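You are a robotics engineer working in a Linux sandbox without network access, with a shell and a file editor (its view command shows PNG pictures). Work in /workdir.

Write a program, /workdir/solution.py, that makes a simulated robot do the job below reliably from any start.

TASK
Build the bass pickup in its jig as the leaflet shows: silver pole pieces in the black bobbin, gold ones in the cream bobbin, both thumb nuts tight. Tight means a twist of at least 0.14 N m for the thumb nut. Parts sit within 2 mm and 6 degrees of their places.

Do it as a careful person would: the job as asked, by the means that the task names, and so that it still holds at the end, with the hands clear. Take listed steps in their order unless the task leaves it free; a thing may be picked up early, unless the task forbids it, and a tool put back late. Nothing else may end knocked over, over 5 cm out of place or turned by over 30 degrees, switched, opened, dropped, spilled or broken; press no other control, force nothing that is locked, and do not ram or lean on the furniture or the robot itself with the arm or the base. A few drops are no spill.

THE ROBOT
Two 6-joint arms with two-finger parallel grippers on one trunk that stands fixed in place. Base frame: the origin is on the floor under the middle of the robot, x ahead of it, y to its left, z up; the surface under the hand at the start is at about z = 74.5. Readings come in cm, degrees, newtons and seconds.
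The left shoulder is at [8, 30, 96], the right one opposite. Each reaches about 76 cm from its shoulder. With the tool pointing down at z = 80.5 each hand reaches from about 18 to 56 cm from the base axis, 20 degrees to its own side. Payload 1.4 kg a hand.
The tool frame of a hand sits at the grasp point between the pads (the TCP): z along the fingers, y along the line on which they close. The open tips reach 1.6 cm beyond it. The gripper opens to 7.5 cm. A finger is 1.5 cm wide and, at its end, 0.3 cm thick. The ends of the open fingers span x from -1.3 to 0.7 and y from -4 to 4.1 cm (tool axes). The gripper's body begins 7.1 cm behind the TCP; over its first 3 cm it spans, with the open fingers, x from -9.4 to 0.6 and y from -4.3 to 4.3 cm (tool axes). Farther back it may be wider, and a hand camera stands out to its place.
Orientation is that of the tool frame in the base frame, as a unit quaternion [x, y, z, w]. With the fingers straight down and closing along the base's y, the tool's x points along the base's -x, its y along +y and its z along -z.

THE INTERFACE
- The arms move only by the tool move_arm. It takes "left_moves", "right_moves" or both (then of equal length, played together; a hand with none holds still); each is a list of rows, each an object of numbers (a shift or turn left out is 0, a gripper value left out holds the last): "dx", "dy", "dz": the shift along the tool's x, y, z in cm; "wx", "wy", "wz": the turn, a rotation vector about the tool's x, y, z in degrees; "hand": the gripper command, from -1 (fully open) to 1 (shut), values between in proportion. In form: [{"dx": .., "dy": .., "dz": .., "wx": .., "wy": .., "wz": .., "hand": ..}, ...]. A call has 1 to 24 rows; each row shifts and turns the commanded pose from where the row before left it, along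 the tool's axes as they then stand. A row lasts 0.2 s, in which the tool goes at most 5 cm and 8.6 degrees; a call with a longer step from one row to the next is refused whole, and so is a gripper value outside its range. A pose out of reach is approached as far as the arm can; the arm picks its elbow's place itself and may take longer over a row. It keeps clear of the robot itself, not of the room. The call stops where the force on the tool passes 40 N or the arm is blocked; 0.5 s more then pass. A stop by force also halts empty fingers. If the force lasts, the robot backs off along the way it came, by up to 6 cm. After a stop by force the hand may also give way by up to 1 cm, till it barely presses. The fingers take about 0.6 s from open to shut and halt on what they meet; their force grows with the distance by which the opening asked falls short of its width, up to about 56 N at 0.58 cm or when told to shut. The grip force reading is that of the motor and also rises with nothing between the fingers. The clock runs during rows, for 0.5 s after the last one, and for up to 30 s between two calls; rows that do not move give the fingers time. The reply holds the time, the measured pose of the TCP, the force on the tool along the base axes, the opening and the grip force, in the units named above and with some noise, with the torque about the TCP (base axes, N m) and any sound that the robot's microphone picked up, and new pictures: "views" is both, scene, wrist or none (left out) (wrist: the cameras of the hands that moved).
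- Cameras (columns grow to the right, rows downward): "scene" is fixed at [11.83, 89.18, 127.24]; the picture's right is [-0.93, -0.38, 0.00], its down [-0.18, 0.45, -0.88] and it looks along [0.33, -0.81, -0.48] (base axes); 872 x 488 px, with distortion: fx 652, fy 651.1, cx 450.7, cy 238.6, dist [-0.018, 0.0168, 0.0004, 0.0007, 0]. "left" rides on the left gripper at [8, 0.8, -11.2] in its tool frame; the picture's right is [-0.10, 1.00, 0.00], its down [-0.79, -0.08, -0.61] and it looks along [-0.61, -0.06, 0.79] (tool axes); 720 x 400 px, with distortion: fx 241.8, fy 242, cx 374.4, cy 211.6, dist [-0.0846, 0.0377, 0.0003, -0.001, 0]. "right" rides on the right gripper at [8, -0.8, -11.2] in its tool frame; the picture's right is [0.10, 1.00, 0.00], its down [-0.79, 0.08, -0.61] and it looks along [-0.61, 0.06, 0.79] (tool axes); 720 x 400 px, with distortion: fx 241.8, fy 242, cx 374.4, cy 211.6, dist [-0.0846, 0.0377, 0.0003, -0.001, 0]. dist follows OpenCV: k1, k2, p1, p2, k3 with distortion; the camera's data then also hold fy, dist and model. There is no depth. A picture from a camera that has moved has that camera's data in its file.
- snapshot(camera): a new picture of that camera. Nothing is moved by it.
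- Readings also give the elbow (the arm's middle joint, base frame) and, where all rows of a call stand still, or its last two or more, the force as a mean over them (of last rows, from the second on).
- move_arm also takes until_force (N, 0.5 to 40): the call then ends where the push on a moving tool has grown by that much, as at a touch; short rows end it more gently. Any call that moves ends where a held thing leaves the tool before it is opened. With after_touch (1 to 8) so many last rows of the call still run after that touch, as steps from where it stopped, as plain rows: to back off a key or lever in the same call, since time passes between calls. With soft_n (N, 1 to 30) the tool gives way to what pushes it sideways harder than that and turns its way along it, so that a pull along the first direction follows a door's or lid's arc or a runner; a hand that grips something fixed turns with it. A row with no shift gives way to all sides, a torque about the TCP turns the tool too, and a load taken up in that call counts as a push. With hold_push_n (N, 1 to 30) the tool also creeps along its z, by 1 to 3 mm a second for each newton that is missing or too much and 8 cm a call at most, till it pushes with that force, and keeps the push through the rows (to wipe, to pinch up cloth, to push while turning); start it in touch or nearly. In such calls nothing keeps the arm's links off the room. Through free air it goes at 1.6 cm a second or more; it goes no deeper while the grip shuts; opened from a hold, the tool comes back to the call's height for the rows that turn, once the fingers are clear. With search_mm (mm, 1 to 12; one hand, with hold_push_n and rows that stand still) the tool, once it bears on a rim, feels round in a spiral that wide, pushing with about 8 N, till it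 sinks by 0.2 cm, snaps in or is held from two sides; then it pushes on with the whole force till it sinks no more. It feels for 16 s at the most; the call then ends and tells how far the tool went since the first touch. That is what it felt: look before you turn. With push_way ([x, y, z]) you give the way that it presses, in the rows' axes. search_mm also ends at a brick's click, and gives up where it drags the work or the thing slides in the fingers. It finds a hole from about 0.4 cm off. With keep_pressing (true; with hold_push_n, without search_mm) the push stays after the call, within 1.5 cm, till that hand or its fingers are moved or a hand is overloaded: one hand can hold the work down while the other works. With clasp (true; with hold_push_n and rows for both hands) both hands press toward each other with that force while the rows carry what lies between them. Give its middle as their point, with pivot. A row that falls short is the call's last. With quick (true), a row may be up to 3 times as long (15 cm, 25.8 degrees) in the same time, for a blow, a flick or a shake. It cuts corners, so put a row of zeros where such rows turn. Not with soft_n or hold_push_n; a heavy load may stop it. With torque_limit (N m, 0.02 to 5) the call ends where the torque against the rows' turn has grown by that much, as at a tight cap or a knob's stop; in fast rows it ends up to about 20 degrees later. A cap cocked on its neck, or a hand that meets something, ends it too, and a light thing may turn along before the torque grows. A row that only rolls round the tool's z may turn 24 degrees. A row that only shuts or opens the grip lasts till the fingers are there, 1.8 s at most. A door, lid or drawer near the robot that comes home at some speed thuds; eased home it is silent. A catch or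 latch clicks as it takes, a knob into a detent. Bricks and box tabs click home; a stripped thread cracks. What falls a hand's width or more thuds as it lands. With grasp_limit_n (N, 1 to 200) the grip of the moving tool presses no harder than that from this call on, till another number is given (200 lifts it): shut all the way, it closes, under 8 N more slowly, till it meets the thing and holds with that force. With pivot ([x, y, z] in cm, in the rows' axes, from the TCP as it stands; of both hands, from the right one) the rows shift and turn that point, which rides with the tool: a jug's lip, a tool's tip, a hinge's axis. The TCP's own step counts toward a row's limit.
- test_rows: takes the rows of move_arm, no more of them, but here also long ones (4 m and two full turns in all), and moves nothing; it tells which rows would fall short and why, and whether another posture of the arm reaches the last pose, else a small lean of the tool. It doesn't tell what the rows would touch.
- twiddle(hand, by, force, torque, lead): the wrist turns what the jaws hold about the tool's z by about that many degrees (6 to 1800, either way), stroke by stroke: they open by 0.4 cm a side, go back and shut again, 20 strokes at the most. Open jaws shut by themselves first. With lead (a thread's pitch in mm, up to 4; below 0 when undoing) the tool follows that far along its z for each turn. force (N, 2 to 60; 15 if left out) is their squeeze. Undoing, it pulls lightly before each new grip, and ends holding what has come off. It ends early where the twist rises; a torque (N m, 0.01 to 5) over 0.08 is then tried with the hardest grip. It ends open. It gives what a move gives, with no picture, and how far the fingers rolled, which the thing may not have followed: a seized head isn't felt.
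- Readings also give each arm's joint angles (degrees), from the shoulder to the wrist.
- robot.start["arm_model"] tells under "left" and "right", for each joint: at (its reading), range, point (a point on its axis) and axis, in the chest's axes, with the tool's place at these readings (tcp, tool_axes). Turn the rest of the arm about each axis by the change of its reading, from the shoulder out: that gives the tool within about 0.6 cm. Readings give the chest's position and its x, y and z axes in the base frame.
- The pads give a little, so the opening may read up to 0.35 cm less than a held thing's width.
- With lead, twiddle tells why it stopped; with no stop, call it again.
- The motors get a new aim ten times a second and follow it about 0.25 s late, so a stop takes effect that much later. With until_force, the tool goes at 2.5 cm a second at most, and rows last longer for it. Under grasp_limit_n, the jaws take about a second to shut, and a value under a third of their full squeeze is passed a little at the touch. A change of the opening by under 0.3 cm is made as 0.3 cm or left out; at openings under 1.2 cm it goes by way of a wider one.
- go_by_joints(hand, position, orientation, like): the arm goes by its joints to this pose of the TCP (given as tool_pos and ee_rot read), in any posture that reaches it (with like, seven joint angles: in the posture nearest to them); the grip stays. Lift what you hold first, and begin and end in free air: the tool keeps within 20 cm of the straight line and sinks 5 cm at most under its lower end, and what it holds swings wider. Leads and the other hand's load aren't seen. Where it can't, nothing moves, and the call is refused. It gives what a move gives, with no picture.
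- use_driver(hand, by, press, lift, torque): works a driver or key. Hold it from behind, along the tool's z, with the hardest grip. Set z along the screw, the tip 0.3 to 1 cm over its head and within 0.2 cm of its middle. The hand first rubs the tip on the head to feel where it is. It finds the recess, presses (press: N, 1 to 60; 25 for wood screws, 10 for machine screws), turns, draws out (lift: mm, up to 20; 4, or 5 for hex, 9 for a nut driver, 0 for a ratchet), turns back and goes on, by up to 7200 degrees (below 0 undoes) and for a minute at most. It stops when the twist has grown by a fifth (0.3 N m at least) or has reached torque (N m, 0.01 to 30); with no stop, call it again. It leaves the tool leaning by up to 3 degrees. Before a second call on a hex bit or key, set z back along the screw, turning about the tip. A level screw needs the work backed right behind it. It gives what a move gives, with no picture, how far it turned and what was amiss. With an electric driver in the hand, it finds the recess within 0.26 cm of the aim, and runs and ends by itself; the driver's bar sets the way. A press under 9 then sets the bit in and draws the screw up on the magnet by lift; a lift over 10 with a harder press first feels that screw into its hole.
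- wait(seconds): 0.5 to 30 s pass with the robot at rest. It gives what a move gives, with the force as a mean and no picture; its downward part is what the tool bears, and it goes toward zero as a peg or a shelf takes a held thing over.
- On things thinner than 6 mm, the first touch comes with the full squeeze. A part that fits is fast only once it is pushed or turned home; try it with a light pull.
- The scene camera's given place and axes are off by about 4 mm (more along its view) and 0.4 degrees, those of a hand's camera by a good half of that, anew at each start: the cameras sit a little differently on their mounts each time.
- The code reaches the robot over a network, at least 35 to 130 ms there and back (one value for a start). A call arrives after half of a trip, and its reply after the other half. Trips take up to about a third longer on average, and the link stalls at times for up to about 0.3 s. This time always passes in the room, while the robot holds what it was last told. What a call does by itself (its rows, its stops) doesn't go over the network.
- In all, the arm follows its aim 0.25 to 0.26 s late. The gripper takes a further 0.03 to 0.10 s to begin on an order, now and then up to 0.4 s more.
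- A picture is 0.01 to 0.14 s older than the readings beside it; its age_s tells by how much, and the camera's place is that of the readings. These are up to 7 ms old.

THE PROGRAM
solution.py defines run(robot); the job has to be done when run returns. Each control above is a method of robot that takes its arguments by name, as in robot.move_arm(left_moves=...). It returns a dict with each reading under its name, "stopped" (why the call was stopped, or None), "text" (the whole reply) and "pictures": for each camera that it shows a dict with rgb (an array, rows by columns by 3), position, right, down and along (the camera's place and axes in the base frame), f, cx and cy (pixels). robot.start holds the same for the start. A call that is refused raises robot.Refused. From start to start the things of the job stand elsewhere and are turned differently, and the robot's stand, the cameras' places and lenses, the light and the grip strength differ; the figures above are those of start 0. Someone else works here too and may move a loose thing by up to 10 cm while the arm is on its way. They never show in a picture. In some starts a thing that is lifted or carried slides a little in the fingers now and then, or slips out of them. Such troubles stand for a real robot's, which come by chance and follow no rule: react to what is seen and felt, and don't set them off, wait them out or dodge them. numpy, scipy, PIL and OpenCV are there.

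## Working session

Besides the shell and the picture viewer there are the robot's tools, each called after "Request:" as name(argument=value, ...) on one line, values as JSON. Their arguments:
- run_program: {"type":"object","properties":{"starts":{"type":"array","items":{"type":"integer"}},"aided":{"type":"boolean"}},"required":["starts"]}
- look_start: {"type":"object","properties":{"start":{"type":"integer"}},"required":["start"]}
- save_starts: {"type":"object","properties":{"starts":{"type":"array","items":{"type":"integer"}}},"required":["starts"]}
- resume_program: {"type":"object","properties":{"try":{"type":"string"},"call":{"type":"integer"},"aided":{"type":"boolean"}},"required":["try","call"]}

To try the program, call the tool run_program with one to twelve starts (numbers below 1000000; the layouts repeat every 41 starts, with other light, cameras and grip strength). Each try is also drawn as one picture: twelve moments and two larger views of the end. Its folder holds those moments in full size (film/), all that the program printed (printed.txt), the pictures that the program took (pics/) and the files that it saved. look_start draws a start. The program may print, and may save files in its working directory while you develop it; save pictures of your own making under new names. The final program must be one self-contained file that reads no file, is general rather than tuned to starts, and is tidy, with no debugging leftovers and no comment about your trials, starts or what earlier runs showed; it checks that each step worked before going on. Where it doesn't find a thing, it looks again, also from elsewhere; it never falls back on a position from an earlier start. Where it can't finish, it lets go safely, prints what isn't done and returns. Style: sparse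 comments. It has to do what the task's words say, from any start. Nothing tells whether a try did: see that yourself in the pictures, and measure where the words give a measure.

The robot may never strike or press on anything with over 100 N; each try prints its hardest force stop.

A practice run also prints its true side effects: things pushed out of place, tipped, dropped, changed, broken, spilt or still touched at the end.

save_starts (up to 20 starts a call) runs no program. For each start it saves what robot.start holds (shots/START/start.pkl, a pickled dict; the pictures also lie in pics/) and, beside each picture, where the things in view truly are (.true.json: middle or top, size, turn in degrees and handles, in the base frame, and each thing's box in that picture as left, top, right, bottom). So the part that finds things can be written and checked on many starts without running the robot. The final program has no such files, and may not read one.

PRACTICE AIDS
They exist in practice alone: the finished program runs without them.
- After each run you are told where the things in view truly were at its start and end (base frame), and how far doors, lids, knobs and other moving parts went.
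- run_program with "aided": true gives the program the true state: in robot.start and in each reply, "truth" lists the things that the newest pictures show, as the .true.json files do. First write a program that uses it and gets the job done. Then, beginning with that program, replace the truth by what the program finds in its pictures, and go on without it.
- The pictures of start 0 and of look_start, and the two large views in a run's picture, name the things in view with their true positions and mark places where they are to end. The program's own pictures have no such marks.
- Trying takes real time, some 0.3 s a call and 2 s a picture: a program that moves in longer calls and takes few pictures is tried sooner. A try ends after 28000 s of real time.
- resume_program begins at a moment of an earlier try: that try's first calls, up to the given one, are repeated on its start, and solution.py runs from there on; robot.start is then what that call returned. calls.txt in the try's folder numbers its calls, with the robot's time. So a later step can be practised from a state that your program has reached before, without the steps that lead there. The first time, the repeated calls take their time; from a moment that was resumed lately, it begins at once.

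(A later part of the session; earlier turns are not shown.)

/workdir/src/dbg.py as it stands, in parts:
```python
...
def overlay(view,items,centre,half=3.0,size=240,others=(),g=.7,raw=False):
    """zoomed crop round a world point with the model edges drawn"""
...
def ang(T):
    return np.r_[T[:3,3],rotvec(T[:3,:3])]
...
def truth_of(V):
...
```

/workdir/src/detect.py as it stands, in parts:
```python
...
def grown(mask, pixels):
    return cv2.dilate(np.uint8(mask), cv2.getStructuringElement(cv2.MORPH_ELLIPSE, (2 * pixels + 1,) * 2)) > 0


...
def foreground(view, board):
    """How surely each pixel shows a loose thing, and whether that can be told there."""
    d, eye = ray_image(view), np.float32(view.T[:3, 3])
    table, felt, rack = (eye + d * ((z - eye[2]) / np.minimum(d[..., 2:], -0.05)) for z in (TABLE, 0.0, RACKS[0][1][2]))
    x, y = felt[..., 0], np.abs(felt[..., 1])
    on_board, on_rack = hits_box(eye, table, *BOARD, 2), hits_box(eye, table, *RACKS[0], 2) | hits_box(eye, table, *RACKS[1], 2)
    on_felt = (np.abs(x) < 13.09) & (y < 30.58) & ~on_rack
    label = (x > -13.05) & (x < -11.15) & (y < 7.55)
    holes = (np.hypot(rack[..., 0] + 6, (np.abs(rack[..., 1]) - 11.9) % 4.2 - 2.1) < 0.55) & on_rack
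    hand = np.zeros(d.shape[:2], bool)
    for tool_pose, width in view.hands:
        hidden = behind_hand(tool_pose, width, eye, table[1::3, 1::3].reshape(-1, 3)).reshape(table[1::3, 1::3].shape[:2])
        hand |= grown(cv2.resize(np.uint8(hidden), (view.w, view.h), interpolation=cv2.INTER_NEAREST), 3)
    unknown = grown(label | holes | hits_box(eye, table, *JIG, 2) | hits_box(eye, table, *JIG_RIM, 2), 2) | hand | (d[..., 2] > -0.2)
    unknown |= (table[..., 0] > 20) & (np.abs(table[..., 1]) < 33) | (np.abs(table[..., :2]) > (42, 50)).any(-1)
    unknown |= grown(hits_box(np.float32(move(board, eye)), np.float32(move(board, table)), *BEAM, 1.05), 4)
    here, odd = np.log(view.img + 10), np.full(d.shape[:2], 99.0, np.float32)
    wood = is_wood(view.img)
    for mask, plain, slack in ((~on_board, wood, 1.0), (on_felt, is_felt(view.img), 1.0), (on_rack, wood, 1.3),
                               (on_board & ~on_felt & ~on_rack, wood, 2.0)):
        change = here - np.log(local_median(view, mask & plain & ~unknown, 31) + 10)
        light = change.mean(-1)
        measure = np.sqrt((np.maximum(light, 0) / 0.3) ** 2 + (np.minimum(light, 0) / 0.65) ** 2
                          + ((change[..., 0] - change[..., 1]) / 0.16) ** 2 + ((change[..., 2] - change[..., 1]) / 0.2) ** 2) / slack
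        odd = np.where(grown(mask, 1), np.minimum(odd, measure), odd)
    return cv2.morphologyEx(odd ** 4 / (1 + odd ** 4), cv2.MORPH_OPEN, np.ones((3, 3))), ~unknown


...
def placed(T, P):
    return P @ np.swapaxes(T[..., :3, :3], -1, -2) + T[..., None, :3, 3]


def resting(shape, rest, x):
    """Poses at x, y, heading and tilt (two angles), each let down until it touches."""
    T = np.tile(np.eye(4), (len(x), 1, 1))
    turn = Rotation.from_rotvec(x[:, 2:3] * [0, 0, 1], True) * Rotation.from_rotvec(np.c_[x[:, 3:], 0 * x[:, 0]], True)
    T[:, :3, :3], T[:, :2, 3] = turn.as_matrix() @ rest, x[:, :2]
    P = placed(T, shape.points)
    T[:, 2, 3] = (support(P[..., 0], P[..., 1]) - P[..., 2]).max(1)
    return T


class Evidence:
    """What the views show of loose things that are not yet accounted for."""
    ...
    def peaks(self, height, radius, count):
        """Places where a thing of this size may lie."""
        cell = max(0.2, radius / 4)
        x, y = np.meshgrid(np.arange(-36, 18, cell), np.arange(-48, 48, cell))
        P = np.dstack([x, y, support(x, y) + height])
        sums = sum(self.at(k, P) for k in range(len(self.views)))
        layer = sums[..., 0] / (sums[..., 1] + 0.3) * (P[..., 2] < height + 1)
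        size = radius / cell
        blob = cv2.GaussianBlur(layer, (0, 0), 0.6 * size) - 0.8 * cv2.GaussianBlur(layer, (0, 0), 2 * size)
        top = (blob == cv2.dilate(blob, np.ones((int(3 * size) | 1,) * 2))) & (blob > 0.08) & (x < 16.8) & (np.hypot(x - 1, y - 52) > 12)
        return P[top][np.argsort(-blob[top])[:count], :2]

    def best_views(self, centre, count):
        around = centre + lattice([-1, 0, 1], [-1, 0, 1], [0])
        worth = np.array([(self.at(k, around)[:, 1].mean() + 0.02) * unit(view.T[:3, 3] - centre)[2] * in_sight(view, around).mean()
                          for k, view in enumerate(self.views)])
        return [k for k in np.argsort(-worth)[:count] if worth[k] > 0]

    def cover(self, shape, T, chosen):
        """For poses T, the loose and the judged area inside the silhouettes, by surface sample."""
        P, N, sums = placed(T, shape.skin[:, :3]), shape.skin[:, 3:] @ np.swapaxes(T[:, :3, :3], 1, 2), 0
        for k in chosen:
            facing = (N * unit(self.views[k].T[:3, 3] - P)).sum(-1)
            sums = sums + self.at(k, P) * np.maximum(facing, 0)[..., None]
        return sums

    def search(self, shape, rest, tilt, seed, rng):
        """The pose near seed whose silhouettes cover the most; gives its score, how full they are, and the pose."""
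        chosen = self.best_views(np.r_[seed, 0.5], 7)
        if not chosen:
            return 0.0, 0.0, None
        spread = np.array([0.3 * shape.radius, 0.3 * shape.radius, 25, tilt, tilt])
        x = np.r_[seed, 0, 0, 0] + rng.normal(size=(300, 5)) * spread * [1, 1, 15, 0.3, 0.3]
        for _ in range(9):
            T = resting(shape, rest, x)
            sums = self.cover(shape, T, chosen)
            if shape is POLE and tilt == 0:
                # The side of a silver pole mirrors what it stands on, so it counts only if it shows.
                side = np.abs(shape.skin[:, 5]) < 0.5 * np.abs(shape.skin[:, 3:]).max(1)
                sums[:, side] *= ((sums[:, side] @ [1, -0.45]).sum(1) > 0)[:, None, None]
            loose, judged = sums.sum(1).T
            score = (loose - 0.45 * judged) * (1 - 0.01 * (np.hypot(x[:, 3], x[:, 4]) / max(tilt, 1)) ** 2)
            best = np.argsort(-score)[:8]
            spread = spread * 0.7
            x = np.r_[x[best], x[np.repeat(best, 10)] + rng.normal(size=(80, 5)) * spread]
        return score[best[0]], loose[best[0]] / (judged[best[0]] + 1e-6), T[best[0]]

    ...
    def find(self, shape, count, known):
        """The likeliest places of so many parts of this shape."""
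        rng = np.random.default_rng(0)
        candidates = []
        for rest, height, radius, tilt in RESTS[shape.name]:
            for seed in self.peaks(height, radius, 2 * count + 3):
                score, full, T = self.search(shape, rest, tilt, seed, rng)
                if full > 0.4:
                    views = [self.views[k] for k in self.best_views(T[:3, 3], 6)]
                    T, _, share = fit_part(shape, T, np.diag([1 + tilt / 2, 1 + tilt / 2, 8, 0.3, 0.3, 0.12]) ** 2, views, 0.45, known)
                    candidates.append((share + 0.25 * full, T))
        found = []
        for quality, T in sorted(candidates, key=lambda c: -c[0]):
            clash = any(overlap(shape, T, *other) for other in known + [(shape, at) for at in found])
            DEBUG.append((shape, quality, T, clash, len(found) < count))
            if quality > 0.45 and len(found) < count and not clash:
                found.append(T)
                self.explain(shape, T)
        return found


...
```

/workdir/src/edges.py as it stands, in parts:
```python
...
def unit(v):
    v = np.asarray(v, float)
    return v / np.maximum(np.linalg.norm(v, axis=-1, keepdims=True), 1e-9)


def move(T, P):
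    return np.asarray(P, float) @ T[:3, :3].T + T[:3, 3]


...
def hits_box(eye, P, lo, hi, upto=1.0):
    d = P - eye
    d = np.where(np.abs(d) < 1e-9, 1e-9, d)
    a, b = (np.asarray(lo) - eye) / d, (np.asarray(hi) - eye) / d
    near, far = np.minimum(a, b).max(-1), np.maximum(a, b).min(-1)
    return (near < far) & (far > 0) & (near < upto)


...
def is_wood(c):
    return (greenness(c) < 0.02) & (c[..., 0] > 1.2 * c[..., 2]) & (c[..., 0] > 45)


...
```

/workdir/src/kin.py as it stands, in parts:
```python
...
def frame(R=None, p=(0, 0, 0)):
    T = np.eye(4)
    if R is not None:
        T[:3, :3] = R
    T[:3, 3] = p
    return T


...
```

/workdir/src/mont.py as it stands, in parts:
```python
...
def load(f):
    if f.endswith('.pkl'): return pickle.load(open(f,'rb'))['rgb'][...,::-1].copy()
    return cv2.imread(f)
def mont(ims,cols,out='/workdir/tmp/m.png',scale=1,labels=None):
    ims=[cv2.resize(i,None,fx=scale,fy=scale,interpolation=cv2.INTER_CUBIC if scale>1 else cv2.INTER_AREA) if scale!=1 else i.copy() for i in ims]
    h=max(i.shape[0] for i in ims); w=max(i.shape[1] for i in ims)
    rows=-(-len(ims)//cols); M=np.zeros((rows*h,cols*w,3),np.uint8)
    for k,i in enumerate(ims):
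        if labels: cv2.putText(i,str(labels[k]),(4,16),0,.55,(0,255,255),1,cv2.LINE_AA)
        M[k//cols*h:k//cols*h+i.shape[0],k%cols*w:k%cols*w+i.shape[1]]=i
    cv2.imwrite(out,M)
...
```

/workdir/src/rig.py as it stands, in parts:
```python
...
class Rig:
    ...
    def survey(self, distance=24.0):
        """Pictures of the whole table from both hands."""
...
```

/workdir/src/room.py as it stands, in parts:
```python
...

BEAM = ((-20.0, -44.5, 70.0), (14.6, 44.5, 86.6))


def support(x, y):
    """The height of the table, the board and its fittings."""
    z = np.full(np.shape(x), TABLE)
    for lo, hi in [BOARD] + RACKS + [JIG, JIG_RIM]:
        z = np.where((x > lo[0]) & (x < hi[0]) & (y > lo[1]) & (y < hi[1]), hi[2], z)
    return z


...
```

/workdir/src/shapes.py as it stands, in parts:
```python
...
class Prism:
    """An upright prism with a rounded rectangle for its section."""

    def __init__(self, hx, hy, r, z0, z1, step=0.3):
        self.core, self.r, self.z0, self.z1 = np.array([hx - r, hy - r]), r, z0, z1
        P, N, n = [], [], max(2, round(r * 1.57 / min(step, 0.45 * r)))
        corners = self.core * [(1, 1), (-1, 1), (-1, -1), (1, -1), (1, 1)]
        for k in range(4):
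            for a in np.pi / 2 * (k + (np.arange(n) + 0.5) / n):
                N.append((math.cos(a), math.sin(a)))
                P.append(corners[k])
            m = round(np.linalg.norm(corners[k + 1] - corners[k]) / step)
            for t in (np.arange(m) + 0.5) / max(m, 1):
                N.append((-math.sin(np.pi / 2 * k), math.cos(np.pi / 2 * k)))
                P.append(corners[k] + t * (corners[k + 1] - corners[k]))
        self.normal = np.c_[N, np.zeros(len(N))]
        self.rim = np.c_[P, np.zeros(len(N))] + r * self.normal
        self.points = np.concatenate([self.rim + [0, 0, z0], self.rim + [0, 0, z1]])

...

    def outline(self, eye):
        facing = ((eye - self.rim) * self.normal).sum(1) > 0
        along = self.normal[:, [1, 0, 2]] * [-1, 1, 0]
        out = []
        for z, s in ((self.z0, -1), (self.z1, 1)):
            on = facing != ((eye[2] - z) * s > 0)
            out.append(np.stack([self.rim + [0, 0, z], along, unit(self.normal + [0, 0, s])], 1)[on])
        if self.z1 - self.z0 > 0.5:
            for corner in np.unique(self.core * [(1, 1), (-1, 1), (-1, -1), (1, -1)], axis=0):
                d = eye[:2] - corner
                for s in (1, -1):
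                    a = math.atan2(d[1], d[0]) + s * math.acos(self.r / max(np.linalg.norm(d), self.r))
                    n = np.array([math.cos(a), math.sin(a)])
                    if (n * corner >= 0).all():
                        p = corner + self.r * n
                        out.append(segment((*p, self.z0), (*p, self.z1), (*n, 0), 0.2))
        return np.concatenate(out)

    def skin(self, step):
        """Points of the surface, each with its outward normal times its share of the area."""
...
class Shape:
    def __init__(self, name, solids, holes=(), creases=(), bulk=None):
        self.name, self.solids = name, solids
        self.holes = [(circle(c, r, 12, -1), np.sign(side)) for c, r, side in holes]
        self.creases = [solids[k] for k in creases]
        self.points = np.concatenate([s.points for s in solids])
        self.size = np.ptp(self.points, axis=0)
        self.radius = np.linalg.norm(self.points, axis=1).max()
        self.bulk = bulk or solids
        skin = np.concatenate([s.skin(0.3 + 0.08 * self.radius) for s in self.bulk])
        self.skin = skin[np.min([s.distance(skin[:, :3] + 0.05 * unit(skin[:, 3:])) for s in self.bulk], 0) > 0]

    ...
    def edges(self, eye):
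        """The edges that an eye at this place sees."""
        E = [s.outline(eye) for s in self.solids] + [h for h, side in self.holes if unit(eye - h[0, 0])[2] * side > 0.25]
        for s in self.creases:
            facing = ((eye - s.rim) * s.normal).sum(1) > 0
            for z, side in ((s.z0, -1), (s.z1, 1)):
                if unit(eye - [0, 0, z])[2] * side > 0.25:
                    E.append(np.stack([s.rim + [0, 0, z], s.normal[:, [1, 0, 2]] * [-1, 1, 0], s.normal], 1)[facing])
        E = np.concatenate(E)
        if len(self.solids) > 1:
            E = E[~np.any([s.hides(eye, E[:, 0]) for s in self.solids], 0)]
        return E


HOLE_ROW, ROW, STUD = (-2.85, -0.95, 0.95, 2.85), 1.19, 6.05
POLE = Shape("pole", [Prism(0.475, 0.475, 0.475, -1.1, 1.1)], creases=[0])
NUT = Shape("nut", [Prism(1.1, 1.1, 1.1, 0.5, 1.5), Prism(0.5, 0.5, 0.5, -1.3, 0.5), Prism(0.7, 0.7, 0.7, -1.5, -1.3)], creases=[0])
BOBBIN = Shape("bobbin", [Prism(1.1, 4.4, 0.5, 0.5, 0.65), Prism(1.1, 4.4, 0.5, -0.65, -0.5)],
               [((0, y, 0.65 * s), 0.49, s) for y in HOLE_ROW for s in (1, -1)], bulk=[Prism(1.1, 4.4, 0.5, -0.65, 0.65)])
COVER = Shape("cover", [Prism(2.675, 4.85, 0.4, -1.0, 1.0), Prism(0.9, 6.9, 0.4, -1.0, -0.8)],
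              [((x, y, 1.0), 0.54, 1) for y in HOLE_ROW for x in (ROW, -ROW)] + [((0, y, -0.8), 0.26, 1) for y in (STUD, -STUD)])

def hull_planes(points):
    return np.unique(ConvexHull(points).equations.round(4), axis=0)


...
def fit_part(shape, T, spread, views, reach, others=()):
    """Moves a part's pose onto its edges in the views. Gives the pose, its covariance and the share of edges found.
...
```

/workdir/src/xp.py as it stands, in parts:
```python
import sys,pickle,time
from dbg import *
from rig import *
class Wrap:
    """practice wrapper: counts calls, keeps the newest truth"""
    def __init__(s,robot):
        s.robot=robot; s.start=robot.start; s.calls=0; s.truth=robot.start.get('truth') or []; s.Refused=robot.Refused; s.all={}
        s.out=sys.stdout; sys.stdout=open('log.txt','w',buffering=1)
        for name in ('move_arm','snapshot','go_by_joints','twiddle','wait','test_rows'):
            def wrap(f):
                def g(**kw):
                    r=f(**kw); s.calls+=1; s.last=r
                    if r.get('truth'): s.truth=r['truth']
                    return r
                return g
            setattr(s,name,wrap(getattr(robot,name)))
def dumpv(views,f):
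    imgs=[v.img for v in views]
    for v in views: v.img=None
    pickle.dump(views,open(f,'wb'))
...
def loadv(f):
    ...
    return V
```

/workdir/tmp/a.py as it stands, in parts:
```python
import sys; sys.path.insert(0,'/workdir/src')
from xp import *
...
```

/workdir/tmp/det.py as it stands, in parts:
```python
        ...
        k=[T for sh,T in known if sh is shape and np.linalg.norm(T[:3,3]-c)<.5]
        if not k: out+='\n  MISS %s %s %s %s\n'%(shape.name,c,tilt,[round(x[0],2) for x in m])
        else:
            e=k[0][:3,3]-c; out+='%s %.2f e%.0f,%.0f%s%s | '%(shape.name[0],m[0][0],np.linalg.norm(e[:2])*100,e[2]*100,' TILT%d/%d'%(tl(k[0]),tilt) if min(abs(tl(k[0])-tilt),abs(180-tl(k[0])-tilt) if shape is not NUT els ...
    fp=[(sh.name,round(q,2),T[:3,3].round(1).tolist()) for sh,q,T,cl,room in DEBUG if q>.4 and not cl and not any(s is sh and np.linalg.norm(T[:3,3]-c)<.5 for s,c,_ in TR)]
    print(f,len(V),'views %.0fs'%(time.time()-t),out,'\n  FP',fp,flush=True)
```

View /workdir/tmp/m.png

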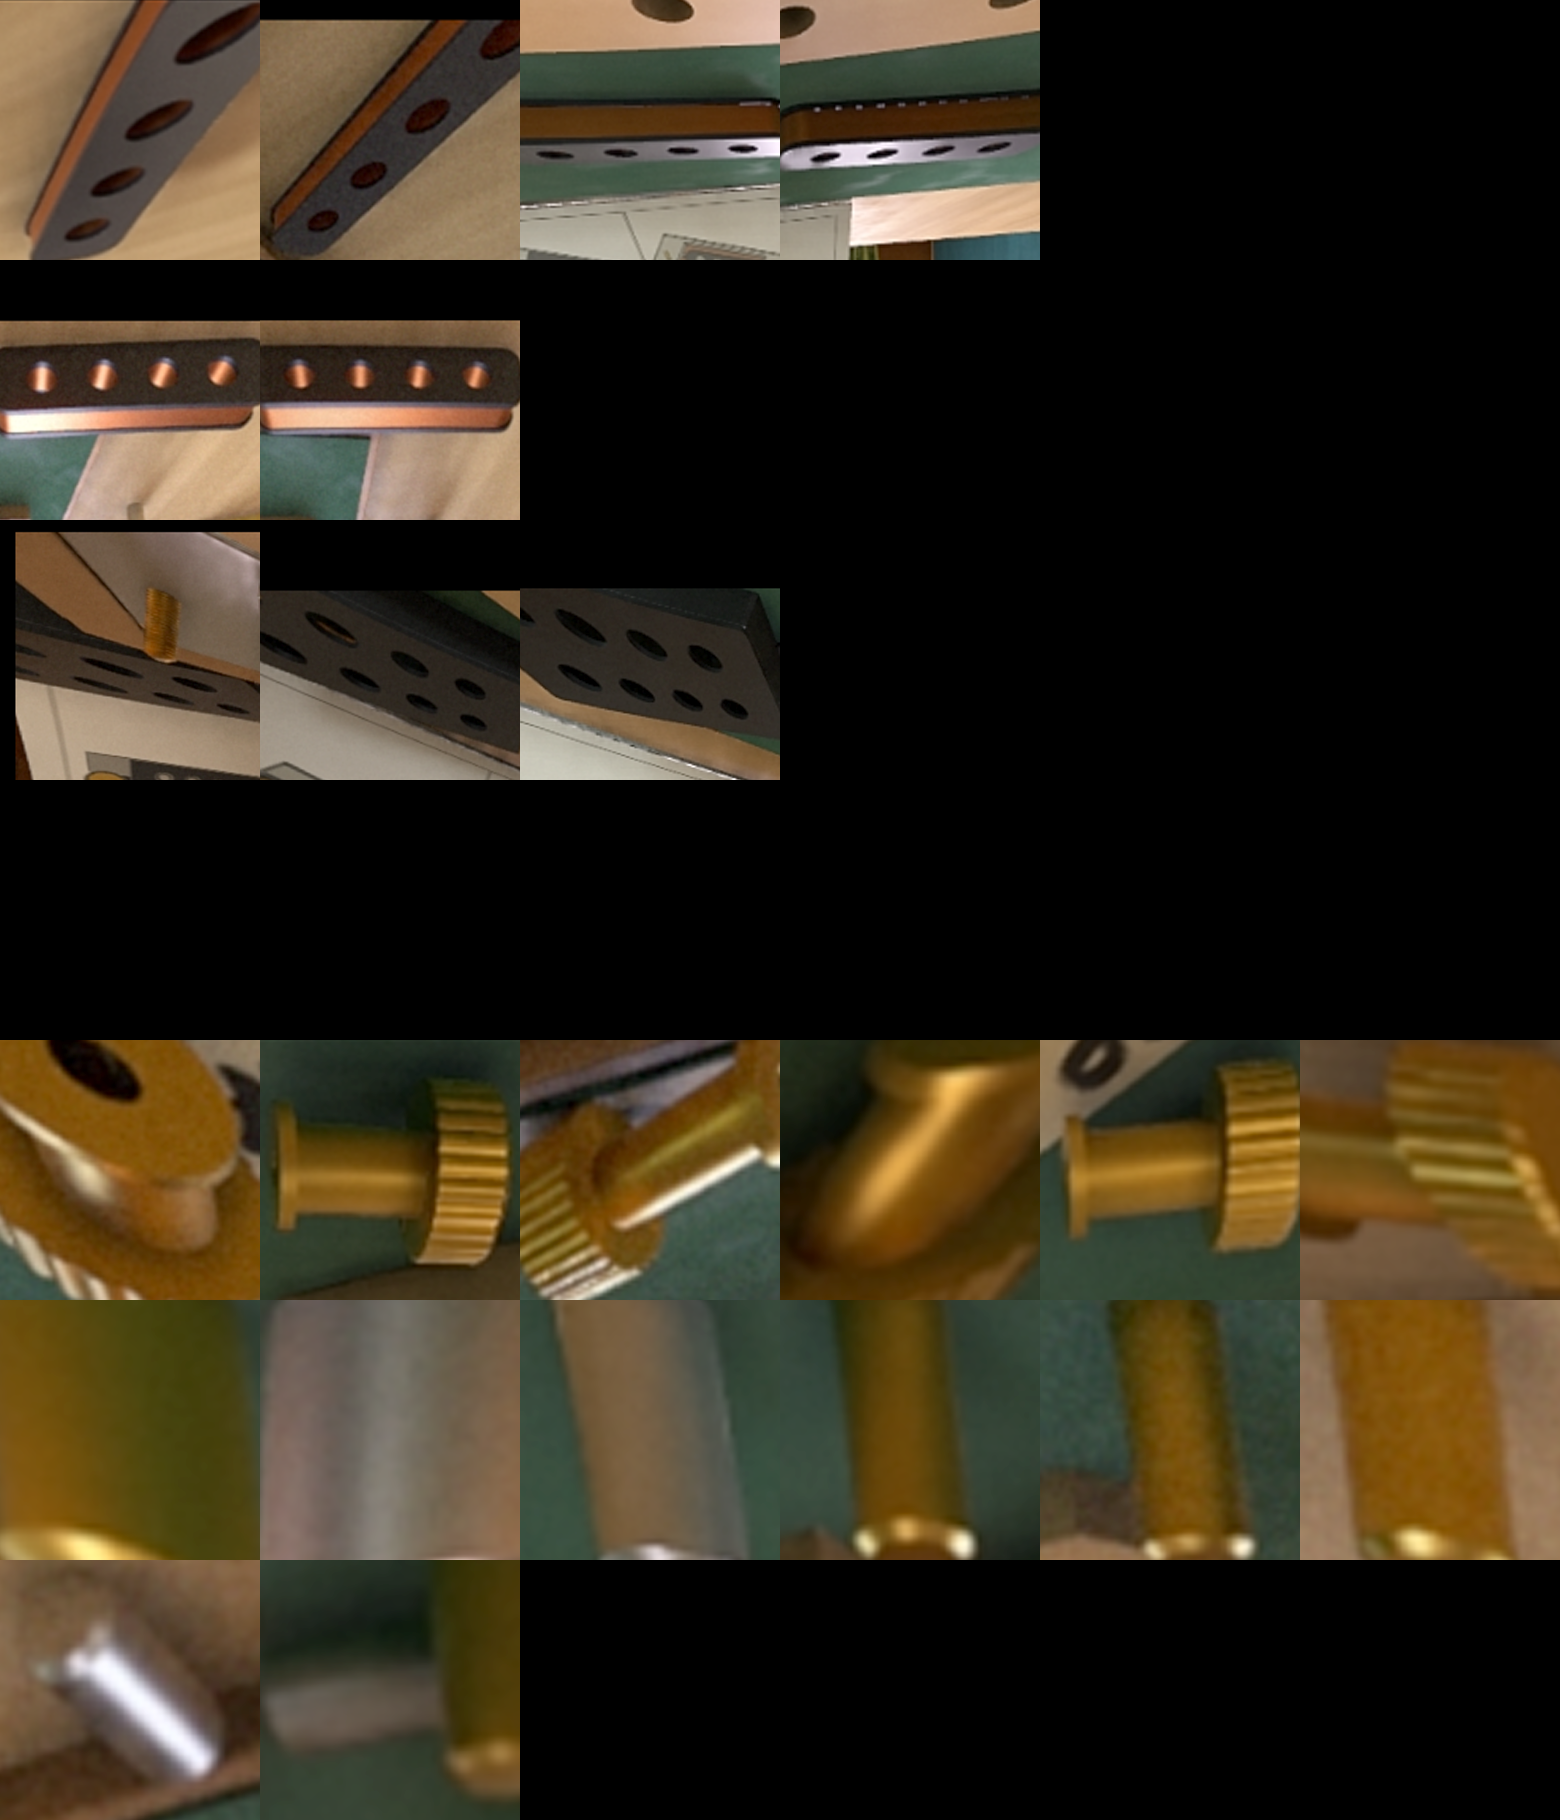

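```bash
cd /workdir; python3 - <<'E'
s=open('src/shapes.py').read()
s=s.replace("def __init__(self, hx, hy, r, z0, z1, step=0.3):\n        self.core, self.r, self.z0, self.z1 = np.array([hx - r, hy - r]), r, z0, z1",
 "def __init__(self, hx, hy, r, z0, z1, bevel=0.0, step=0.3):\n        self.core, self.r, self.z0, self.z1, self.bevel = np.array([hx - r, hy - r]), r, z0, z1, bevel")
a=s.index("    def outline(self, eye):"); b=s.index("        if self.z1 - self.z0 > 0.5:")
s=s[:a]+'''    def outline(self, eye, creases=()):
        """The silhouette, and the rims (-1: lower, 1: upper) named in creases where they face the eye."""
        facing = ((eye - self.rim) * self.normal).sum(1) > 0
        along = self.normal[:, [1, 0, 2]] * [-1, 1, 0]
        out = []
        for z, s in ((self.z0, -1), (self.z1, 1)):
            rim, slant = self.rim + [0, 0, z], unit(self.normal + [0, 0, s])
            grazing = unit(np.cross(along, eye - rim))
            grazing *= np.sign((grazing * slant).sum(1))[:, None]
            core = rim - self.bevel * (self.normal + [0, 0, s])
            on = facing != ((eye[2] - z) * s > 0)
            out.append(np.stack([core + self.bevel * grazing, along, slant], 1)[on])
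            if s in creases and (unit(eye - [0, 0, z])[2] * s > 0.25 or self.z1 - self.z0 < 0.5):
                out.append(np.stack([core + self.bevel * slant, along, self.normal], 1)[facing & ~on])
'''+s[b:]
a=s.index("        E = [s.outline(eye) for s in self.solids]"); b=s.index("        E = np.concatenate(E)\n        if len(self.solids)")
s=s[:a]+'''        E = [s.outline(eye, self.creases.get(k, ())) for k, s in enumerate(self.solids)]
        E += [h for h, side in self.holes if unit(eye - h[0, 0])[2] * side > 0.25]
'''+s[b:]
s=s.replace("creases=(), bulk=None","creases=None, bulk=None").replace("self.creases = [solids[k] for k in creases]","self.creases = creases or {}")
s=s.replace("creases=[0]","creases={0: (-1, 1)}")
open('src/shapes.py','w').write(s)
E
cat > tmp/tune.py <<'E'
import sys; sys.path.insert(0,'/workdir/src')
from xp import *
import glob,os
def mk(name,p):
    if name=='pole': return Shape("pole",[Prism(p[0],p[0],p[0],-p[1],p[1],p[2])],creases={0:(-1,1)})
    if name=='nut': return Shape("nut",[Prism(p[0],p[0],p[0],p[1],1.5,p[2]),Prism(p[3],p[3],p[3],p[5],p[1]),Prism(p[4],p[4],p[4],p[6],p[5])],[((0,0,p[6]),p[7],-1)],creases={0:(-1,1)})
    if name=='bobbin': return Shape("bobbin",[Prism(p[0],p[1],p[2],p[3],p[7]),Prism(p[0],p[1],p[2],-p[7],-p[3]),Prism(p[0]-p[4],p[1]-p[4],p[6],-p[3],p[3])],[((0,y,p[7]*s),p[5],s) for y in HOLE_ROW for s in (1,-1)],creases={0:(-1,),1:(1,)})
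    if name=='cover': return Shape("cover",[Prism(p[0],p[1],p[2],-1,p[3],p[4]),Prism(p[5],p[6],p[7],-1,p[8])],[((x,y,p[3]),p[9],1) for y in HOLE_ROW for x in (ROW,-ROW)]+[((0,y,p[8]),p[10],1) for y in (STUD,-STUD)])
P0=dict(pole=[.475,1.1,.1],nut=[1.1,.5,.08,.53,.72,-1.3,-1.5,.22],bobbin=[1.1,4.4,.5,.5,.1,.49,.5,.65],cover=[2.675,4.85,.4,1,.1,.9,6.9,.4,-.8,.54,.26])
if not os.path.exists('tmp/inst.pkl'):
    inst=[]
    for f in sorted(glob.glob('runs/027_start*/survey.pkl')):
        V=loadv(f); TR=truth_of(V); ev=Evidence(V,V[0].board); known=[]
        for shape,n in ((COVER,1),(BOBBIN,2),(NUT,2),(POLE,8)): known+=[(shape,T) for T in ev.find(shape,n,known)]
        ev=Evidence(V,V[0].board)
        for sh,T in known:
            for s,c,tilt in TR:
                if s is sh and np.linalg.norm(c-T[:3,3])<.25 and (tilt==0 or sh is NUT and tilt==90): inst.append((f,sh.name,T,c,tilt,ev.best_views(c,5)))
    pickle.dump(inst,open('tmp/inst.pkl','wb'))
inst=pickle.load(open('tmp/inst.pkl','rb')); VV={f:loadv(f) for f in {i[0] for i in inst}}
for name in sys.argv[1:]:
    I=[i for i in inst if i[1]==name][::2 if name=='pole' else 1]
    def ev(p,free=False):
        sh=mk(name,p); out=[]
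        for f,_,T,c,tilt,ks in I:
            T=T.copy(); T[2,3]=c[2]
            if tilt==0: T[:3,:3]=rot([0,0,np.degrees(np.arctan2(T[1,0],T[0,0]))])
            t=.01 if tilt==0 else 2
            T2,_,s=fit_part(sh,T,np.diag([t,t,3,.1,.1,.2 if free else .001])**2,[VV[f][k] for k in ks],.1); out.append((s,T2[2,3]-c[2],*(T2[:2,3]-c[:2])))
        return np.mean(out,0) if free else np.mean(out,0)[0]
    p=np.array(P0[name]); best=ev(p); print(name,len(I),best)
    for step in (.06,.03,.015):
        for k in range(len(p)):
            for s in (1,-1):
                moved=0
                while moved<4:
                    q=p.copy(); q[k]+=s*step*(3 if (name,k) in (('cover',2),('cover',7),('bobbin',2),('bobbin',6)) else 1)
                    if abs(q[k])<.001 or q[k]*p[k]<0: break
                    e=ev(q)
                    if e<=best+.0005: break
                    p,best=q,e; moved+=1
                if moved: break
    print(name,p.round(3).tolist(),best,ev(p,True),flush=True)
E
export OMP_NUM_THREADS=1 OPENBLAS_NUM_THREADS=1; python3 tmp/tune.py; (python3 tmp/tune.py pole bobbin > tmp/o1 2>&1 & python3 tmp/tune.py nut cover > tmp/o2 2>&1; wait); cat tmp/o1 tmp/o2
```

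```text
pole 21 0.42835201205678297
pole [0.46, 0.995, 0.01] 0.4811766148212705 [ 0.49 -0.03 -0.01 -0.01]
bobbin 5 0.5091669408821001
bobbin [1.115, 4.415, 0.68, 0.71, 0.01, 0.49, 0.635, 0.71] 0.6561349441365956 [ 0.66 -0.   -0.    0.01]
nut 8 0.374200817902917
nut [1.055, 0.53, 0.035, 0.47, 0.72, -1.24, -1.47, 0.19] 0.46004871520815416 [ 0.46  0.01 -0.02 -0.  ]
cover 6 0.3991900861789734
cover [2.705, 4.865, 0.13, 1.06, 0.04, 0.9, 6.9, 0.22, -0.74, 0.51, 0.26] 0.5559563319128852 [ 0.56  0.02 -0.02 -0.01]
```

```bash
cd /workdir; sed -i 's/out.append(np.stack(\[core + self.bevel \* slant, along, self.normal\], 1)\[facing \& ~on\])/out.append(np.stack([core + self.bevel * self.normal, along, self.normal], 1)[facing \& ~on])/' src/shapes.py
sed -i "s/T\[2,3\]=c\[2\]$/T[2,3]=c[2]+(.05 if name in('bobbin','cover') else 0)/; s/^P0=.*/P0=dict(pole=[.46,1.1,.14],nut=[1.06,.53,.05,.48,.72,-1.26,-1.48,.2],bobbin=[1.11,4.41,.68,.5,.1,.49,.6,.65],cover=[2.7,4.86,.15,1,.05,.9,6.9,.22,-.8,.51,.26])/" tmp/tune.py
export OMP_NUM_THREADS=1 OPENBLAS_NUM_THREADS=1;  (python3 tmp/tune.py pole bobbin > tmp/o1 2>&1 & python3 tmp/tune.py nut cover > tmp/o2 2>&1; wait); cat tmp/o1 tmp/o2
```

```text
pole 21 0.4903783265469138
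pole [0.46, 1.1, 0.14] 0.4903783265469138 [ 0.5  -0.02 -0.01 -0.01]
bobbin 5 0.518365406074669
bobbin [1.11, 4.41, 0.635, 0.65, 0.01, 0.49, 0.6, 0.65] 0.6633416695662191 [ 0.67  0.04 -0.    0.01]
nut 8 0.4487943659824725
nut [1.06, 0.515, 0.035, 0.48, 0.72, -1.23, -1.48, 0.2] 0.458360290745748 [ 0.46  0.01 -0.02 -0.  ]
cover 6 0.52941265113372
cover [2.715, 4.89, 0.195, 1.03, 0.05, 0.915, 6.9, 0.22, -0.77, 0.51, 0.26] 0.5598835972106454 [ 0.56  0.05 -0.02 -0.01]
```

```bash
cd /workdir; python3 - <<'E'
s=open('src/shapes.py').read()
a=s.index('POLE = Shape('); b=s.index("def hull_planes")
s=s[:a]+'''POLE = Shape("pole", [Prism(0.46, 0.46, 0.46, -1.1, 1.1, 0.14)], creases=True)
NUT = Shape("nut", [Prism(1.06, 1.06, 1.06, 0.51, 1.5, 0.04), Prism(0.48, 0.48, 0.48, -1.24, 0.51), Prism(0.72, 0.72, 0.72, -1.49, -1.24)],
            [((0, 0, -1.49), 0.2, -1)], creases=True)
BOBBIN = Shape("bobbin", [Prism(1.11, 4.41, 0.63, -0.67, 0.67)], [((0, y, 0.67 * s), 0.49, s) for y in HOLE_ROW for s in (1, -1)], creases=True)
COVER = Shape("cover", [Prism(2.7, 4.88, 0.2, -1.0, 1.08, 0.05), Prism(0.9, 6.9, 0.22, -1.0, -0.74)],
              [((x, y, 1.08), 0.51, 1) for y in HOLE_ROW for x in (ROW, -ROW)] + [((0, y, -0.74), 0.26, 1) for y in (STUD, -STUD)])


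'''+s[b:]
s=s.replace("creases=None, bulk=None","creases=False").replace("self.creases = creases or {}","self.creases = creases").replace("        self.bulk = bulk or solids\n","").replace("self.bulk","solids")
s=s.replace("s.outline(eye, self.creases.get(k, ()))","s.outline(eye, self.creases and k == 0)")
s=s.replace('''    def outline(self, eye, creases=()):
        """The silhouette, and the rims (-1: lower, 1: upper) named in creases where they face the eye."""''','''    def outline(self, eye, creases=False):
        """The silhouette, and with creases the rim between the side and the end that faces the eye."""''')
s=s.replace("if s in creases and (unit(eye - [0, 0, z])[2] * s > 0.25 or self.z1 - self.z0 < 0.5):","if creases and unit(eye - [0, 0, z])[2] * s > 0.25:")
open('src/shapes.py','w').write(s)

s=open('src/room.py').read()
s=s.replace("BEAM = ((-20.0, -44.5, 70.0), (14.6, 44.5, 86.6))","BEAM = ((-20.0, -44.5, 70.0), (14.6, 44.5, 86.6))\nPOSTS = [((-1.0, y - 7, 70.0), (13.0, y + 7, 104.0)) for y in (30, -30)]")
open('src/room.py','w').write(s)

s=open('src/detect.py').read()
s=s.replace(".bulk",".solids")
a=s.index("    unknown = grown(label"); b=s.index("    here, odd = np.log")
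s=s[:a]+'''    hidden = hand | (d[..., 2] > -0.2) | (np.abs(table[..., :2]) > (42, 50)).any(-1) | (table[..., 0] > 21) & (np.abs(table[..., 1]) < 33)
    for lo, hi in [BEAM] + POSTS:
        hidden |= grown(hits_box(np.float32(move(board, eye)), np.float32(move(board, table)), lo, hi, 1.05), 4)
    wood = is_wood(view.img)
    hue = (view.img[..., 2] + 10) / (view.img[..., 0] + 10)
    hue /= np.median(hue[wood & ~hidden & ~on_felt]) if (wood & ~hidden & ~on_felt).any() else 0.5
    brass = (hue < 0.62) & ~hidden
    unknown = grown(label | holes | hits_box(eye, table, *JIG, 2) | hits_box(eye, table, *JIG_RIM, 2), 2) | hidden
    unknown |= grown((table[..., 0] > 16.5) & (np.abs(table[..., 1]) < 33) & (hue > 1.2), 2)
'''+s[b:]
s=s.replace("    wood = is_wood(view.img)\n    for mask","    for mask")
s=s.replace("return cv2.morphologyEx(odd ** 4 / (1 + odd ** 4), cv2.MORPH_OPEN, np.ones((3, 3))), ~unknown","loose = np.maximum(odd ** 4 / (1 + odd ** 4), brass & unknown)\n    return cv2.morphologyEx(loose, cv2.MORPH_OPEN, np.ones((3, 3))), ~unknown | brass")
s=s.replace("    T[:, 2, 3] = (support(P[..., 0], P[..., 1]) - P[..., 2]).max(1)","    inner = P[..., :2] + 0.2 * unit(x[:, None, :2] - P[..., :2])\n    T[:, 2, 3] = (support(inner[..., 0], inner[..., 1]) - P[..., 2]).max(1)")
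s=s.replace("np.hypot(x - 1, y - 52) > 12)","np.hypot(x - 1, y - 52) > 13)").replace("(x < 16.8)","(x < 17.5)")
s=s.replace('''    def cover(self, shape, T, chosen):''','''    def cover(self, shape, T, chosen, grow=0.0):''')
s=s.replace('''        P, N, sums = placed(T, shape.skin[:, :3]), shape.skin[:, 3:] @ np.swapaxes(T[:, :3, :3], 1, 2), 0
        for k in chosen:
            facing = (N * unit(self.views[k].T[:3, 3] - P)).sum(-1)
''','''        scale = 1 + 2 * grow / shape.size
        P, N, sums = placed(T, shape.skin[:, :3] * scale), (shape.skin[:, 3:] * scale.prod() / scale) @ np.swapaxes(T[:, :3, :3], 1, 2), 0
        for k in chosen:
            eye = self.views[k].T[:3, 3]
            facing = (N * unit(eye - P)).sum(-1)
            if P[..., 2].min() < 0:
                facing *= ~hits_box(eye, P, *BOARD, 0.995)
''')
s=s.replace('''        return score[best[0]], loose[best[0]] / (judged[best[0]] + 1e-6), T[best[0]]''','''        T = T[best[:1]]
        inside, wider = (self.cover(shape, T, chosen, grow).sum(1)[0] for grow in (0.1, 0.6))
        return loose[best[0]] / (judged[best[0]] + 1e-6), (wider - inside)[0] / ((wider - inside)[1] + 0.5), T[0]''')
s=s.replace("gives its score, how full they are, and the pose","gives how full they and their surroundings are, and the pose")
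s=s.replace("score, full, T = self.search","full, around, T = self.search").replace("candidates.append((share + 0.25 * full, T))","candidates.append((share + 0.3 * (full - np.clip(around, 0, 1)), T))")
s=s.replace("rng.normal(size=(300, 5))","rng.normal(size=(400, 5))")
open('src/detect.py','w').write(s)
s=open('tmp/det.py').read()
s=s.replace("round(x[0],2)","round(float(x[0]),2)").replace("round(q,2)","round(float(q),2)")
open('tmp/det.py','w').write(s)
E
export OMP_NUM_THREADS=1 OPENBLAS_NUM_THREADS=1; (python3 tmp/det.py 027_start1 027_start21 027_start23 > tmp/o1 2>&1 & python3 tmp/det.py 027_start29 027_start40 027_start8 > tmp/o2 2>&1; wait); cat tmp/o1 tmp/o2
```

```text
027_start1 18 views 29s b 0.72 e10,-2 c0.32 | p 0.75 e7,-1 c1.42 | p 0.55 e6,-5 c1.59 | p 0.83 e11,6 c1.17 | p 0.70 e14,4 c2.04 | b 1.02 e6,1 c1.20 | p 0.87 e6,1 c0.53 | 
  MISS pole [-23.76 -20.08   0.2 ] 0 [0.41, 0.41]
p 0.85 e4,-2 c0.66 | p 0.88 e7,-1 c0.60 | c 0.83 e10,3 | n 0.80 e11,-1 | n 0.72 e6,-5 |  
  FP [('bobbin', 0.47, [-12.4, -1.8, 1.1]), ('bobbin', 0.41, [-12.4, 0.1, 0.8]), ('bobbin', 0.4, [-12.6, 2.2, 0.9]), ('pole', 0.41, [4.9, 4.9, 0.5]), ('pole', 0.41, [-12.2, -5.6, 0.9])]
027_start21 20 views 29s b 0.55 e10,-11 c0.33 | p 0.82 e3,-0 c1.69 | p 0.74 e4,-4 c1.58 | p 0.69 e5,-4 c1.29 | p 0.62 e1,-2 c1.72 | b 0.99 e2,3 c1.19 | p 0.91 e1,1 c0.56 | p 0.67 e12,-8 c0.46 | p 0.77 e1,2 c0.53 | p 0.76 e2,1 c0.82 | c 0.84 e1,-1 | n 0.72 e2,9 | n 0.76 e7,-2 |  
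  FP [('pole', 0.55, [-13.9, 16.4, -0.3]), ('pole', 0.44, [-7.9, 18.2, 0.5]), ('pole', 0.43, [-8.0, 22.7, 0.6]), ('pole', 0.4, [-7.9, 26.8, 0.5])]
027_start23 21 views 31s b 0.81 e3,-6 c0.41 | 
  MISS pole [-9.1 16.7  1.1] 0 [0.59, 0.59]
p 0.68 e3,-0 c1.55 | p 0.73 e6,-4 c1.52 | p 0.67 e3,-4 c1.70 | 
  MISS bobbin [15.5  3.4 -0.3] 0 [0.36]
p 0.74 e4,-5 c0.35 | p 0.81 e3,-3 c0.49 | p 0.77 e1,1 c0.54 | p 0.84 e1,-3 c0.50 | c 0.78 e1,-1 | n 0.71 e6,1 | n 0.66 e2,4 |  
  FP [('pole', 0.71, [14.6, 2.1, -0.3]), ('pole', 0.49, [15.0, 5.5, -0.4]), ('pole', 0.47, [-8.0, 16.5, 0.6]), ('pole', 0.45, [-8.0, 25.4, 0.8]), ('pole', 0.45, [-8.0, 26.5, 0.8]), ('pole', 0.44, [-7.9, 17.2, 0.5]), ('pole', 0.43, [-8.0, 25.5, 0.8])]
027_start29 21 views 32s b 0.82 e7,2 c0.43 | p 0.74 e8,0 c1.62 | p 0.65 e7,-6 c1.66 | p 0.70 e9,2 c1.76 | p 0.66 e2,1 c1.87 | 
  MISS bobbin [14.3 17.7  0.4] 23 []
p 0.79 e10,-14 c0.49 | p 0.98 e2,-1 c0.62 | p 0.80 e6,-5 c0.59 | p 0.74 e1,1 c0.69 | c 0.83 e3,2 | n 0.72 e7,-1 | n 0.79 e6,-3 |  
  FP [('cover', 0.51, [-3.4, 0.2, 3.2]), ('cover', 0.43, [17.5, 18.4, 0.5]), ('bobbin', 0.47, [15.9, 17.9, 0.3]), ('nut', 0.44, [-12.6, -5.6, 1.0]), ('pole', 0.48, [15.0, -23.8, -0.4]), ('pole', 0.47, [14.2, 13.9, 0.4]), ('pole', 0.46, [-7.9, 25.4, 0.5]), ('pole', 0.44, [-7.9, 20.9, 0.5]), ('pole', 0.43, [-12.6, -0.2, 1.2]), ('pole', 0.42, [12.1, 15.5, 1.2]), ('pole', 0.42, [-7.8, 17.5, 0.4]), ('pole', 0.4, [-7.8, 26.3, 0.5])]
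027_start40 22 views 32s b 0.75 e5,-3 c0.39 | p 0.70 e3,-4 c1.57 | p 0.69 e2,-4 c1.47 | p 0.58 e4,-9 c1.62 | p 0.66 e2,-2 c1.49 | b 0.67 e14,3 TILT24/15 c1.18 | p 0.83 e0,3 c0.53 | p 0.82 e1,2 c0.50 | p 0.76 e1,2 c0.44 | p 0.84 e5,-2 c0.64 | c 0.80 e1,-2 | n 0.70 e5,-8 | n 0.70 e6,2 |  
  FP [('pole', 0.53, [-35.9, 47.6, -0.4]), ('pole', 0.48, [14.2, 14.4, -0.4]), ('pole', 0.48, [14.3, 14.4, -0.4])]
027_start8 21 views 30s b 0.83 e2,-1 c0.36 | p 0.71 e1,-3 c1.46 | p 0.69 e1,-7 c1.58 | p 0.73 e3,-5 c1.60 | p 0.73 e0,-2 c1.49 | b 0.98 e2,4 c1.48 | p 0.68 e5,-9 c0.54 | p 0.82 e1,-2 c0.53 | p 0.84 e1,-1 c0.58 | p 0.83 e2,-4 c0.43 | c 0.91 e2,2 | n 0.68 e11,11 | n 0.72 e1,3 |  
  FP [('pole', 0.46, [7.5, -20.3, 0.5]), ('pole', 0.41, [-4.6, 7.7, 1.1])]
```

```bash
cd /workdir; cat > tmp/a.py <<'E'
import sys; sys.path.insert(0,'/workdir/src')
from xp import *
ims=[]
for s,c,yaw,tilt in ((23,(15.5,3.4,-.25),87,0),(29,(14.3,17.7,.4),83,23),(40,(14.7,17.1,.4),110,15)):
    V=loadv(f'runs/027_start{s}/survey.pkl'); ev=Evidence(V,V[0].board); c=np.array(c); ks=ev.best_views(c,7)
    T=frame(rot([0,0,yaw-90])@rot([0,tilt,0]),c); print(ev.peaks(.9,1.2,7).tolist())
    rng=np.random.default_rng(0)
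    f,a,T1=ev.search(BOBBIN,UPRIGHT,10,c[:2],rng); print(f,a,ang(T1),ang(T), [ (ev.cover(BOBBIN,X[None],ks).sum(1)@[1,-.45]) for X in (T,T1)])
    for X in (T,T1):
        T2,_,sh=fit_part(BOBBIN,X,np.diag([6,6,8,.3,.3,.12])**2,[V[k] for k in ks[:6]],.45); print('  ',ang(T2),sh)
    for k in ks[:5]:
        v=V[k]; ims.append(overlay(v,[(BOBBIN,T)],c,6,320,g=.9)[80:240])
    for k in ks[:5]:
        v=V[k]; rgb=v.rgb; m=ev.maps[k]; f=m[...,0]/(m[...,1]+1e-6); v.rgb=np.uint8(np.dstack([f*255,f*255,np.where(m[...,1]>0,f*255,120)])); ims.append(overlay(v,[(BOBBIN,T1)],c,6,320,g=1)[80:240]); v.rgb=rgb
mont(ims,5)
E
python3 tmp/a.py
```

```text
[[-7.800000000000267, -4.200000000000415], [-0.3000000000003382, -18.000000000000284], [-11.70000000000023, 34.799999999999216], [-11.400000000000233, 28.799999999999272], [8.39999999999958, -16.5000000000003], [4.7999999999996135, -26.100000000000207], [-9.000000000000256, 4.1999999999995055]]
0.8456732057981452 5.200394134908538 [15.24  3.48  0.14  2.27 11.54  1.23] [15.5   3.4  -0.25  0.    0.   -3.  ] [array([6.37]), array([9.8])]
   [15.41  3.42 -0.2   0.11 -1.23 -2.97] 0.6157405321797658
   [15.33  3.46  0.04  2.45 11.8   2.55] 0.4098375464565986
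[[-10.200000000000244, -4.547473508864641e-13], [-0.6000000000003354, -21.60000000000025], [-15.600000000000193, 14.399999999999409], [-21.000000000000142, 11.999999999999432], [-12.300000000000225, -6.000000000000398], [8.999999999999574, -12.900000000000333], [15.299999999999514, 15.2999999999994]]
0.7368847856840152 -2.3128927449308354 [15.66 17.63  0.18 -3.42  9.69  0.2 ] [14.3  17.7   0.4   1.4  22.97 -6.91] [array([2.62]), array([6.69])]
   [ 14.38  17.8    0.31  -2.71  21.98 -11.08] 0.5068247555987091
   [15.55 17.63  0.07 -5.88 12.93 -9.66] 0.30072507331275905
[[-17.10000000000018, -3.900000000000418], [-18.600000000000165, 19.799999999999358], [-2.7000000000003155, -30.00000000000017], [-12.600000000000222, 20.999999999999346], [8.999999999999574, -0.6000000000004491], [10.199999999999562, -9.600000000000364], [14.099999999999525, -8.100000000000378]]
0.6512516976059675 -0.11176872137411732 [  14.42   17.08    0.61   -2.81   13.77 -155.66] [14.7  17.1   0.4  -2.62 14.85 19.89] [array([4.14]), array([6.8])]
   [14.63 17.09  0.38  3.09 13.64 20.81] 0.5596281669888331
   [  14.59   17.08    0.41  -16.95    4.75 -158.6 ] 0.5367492716203577
```

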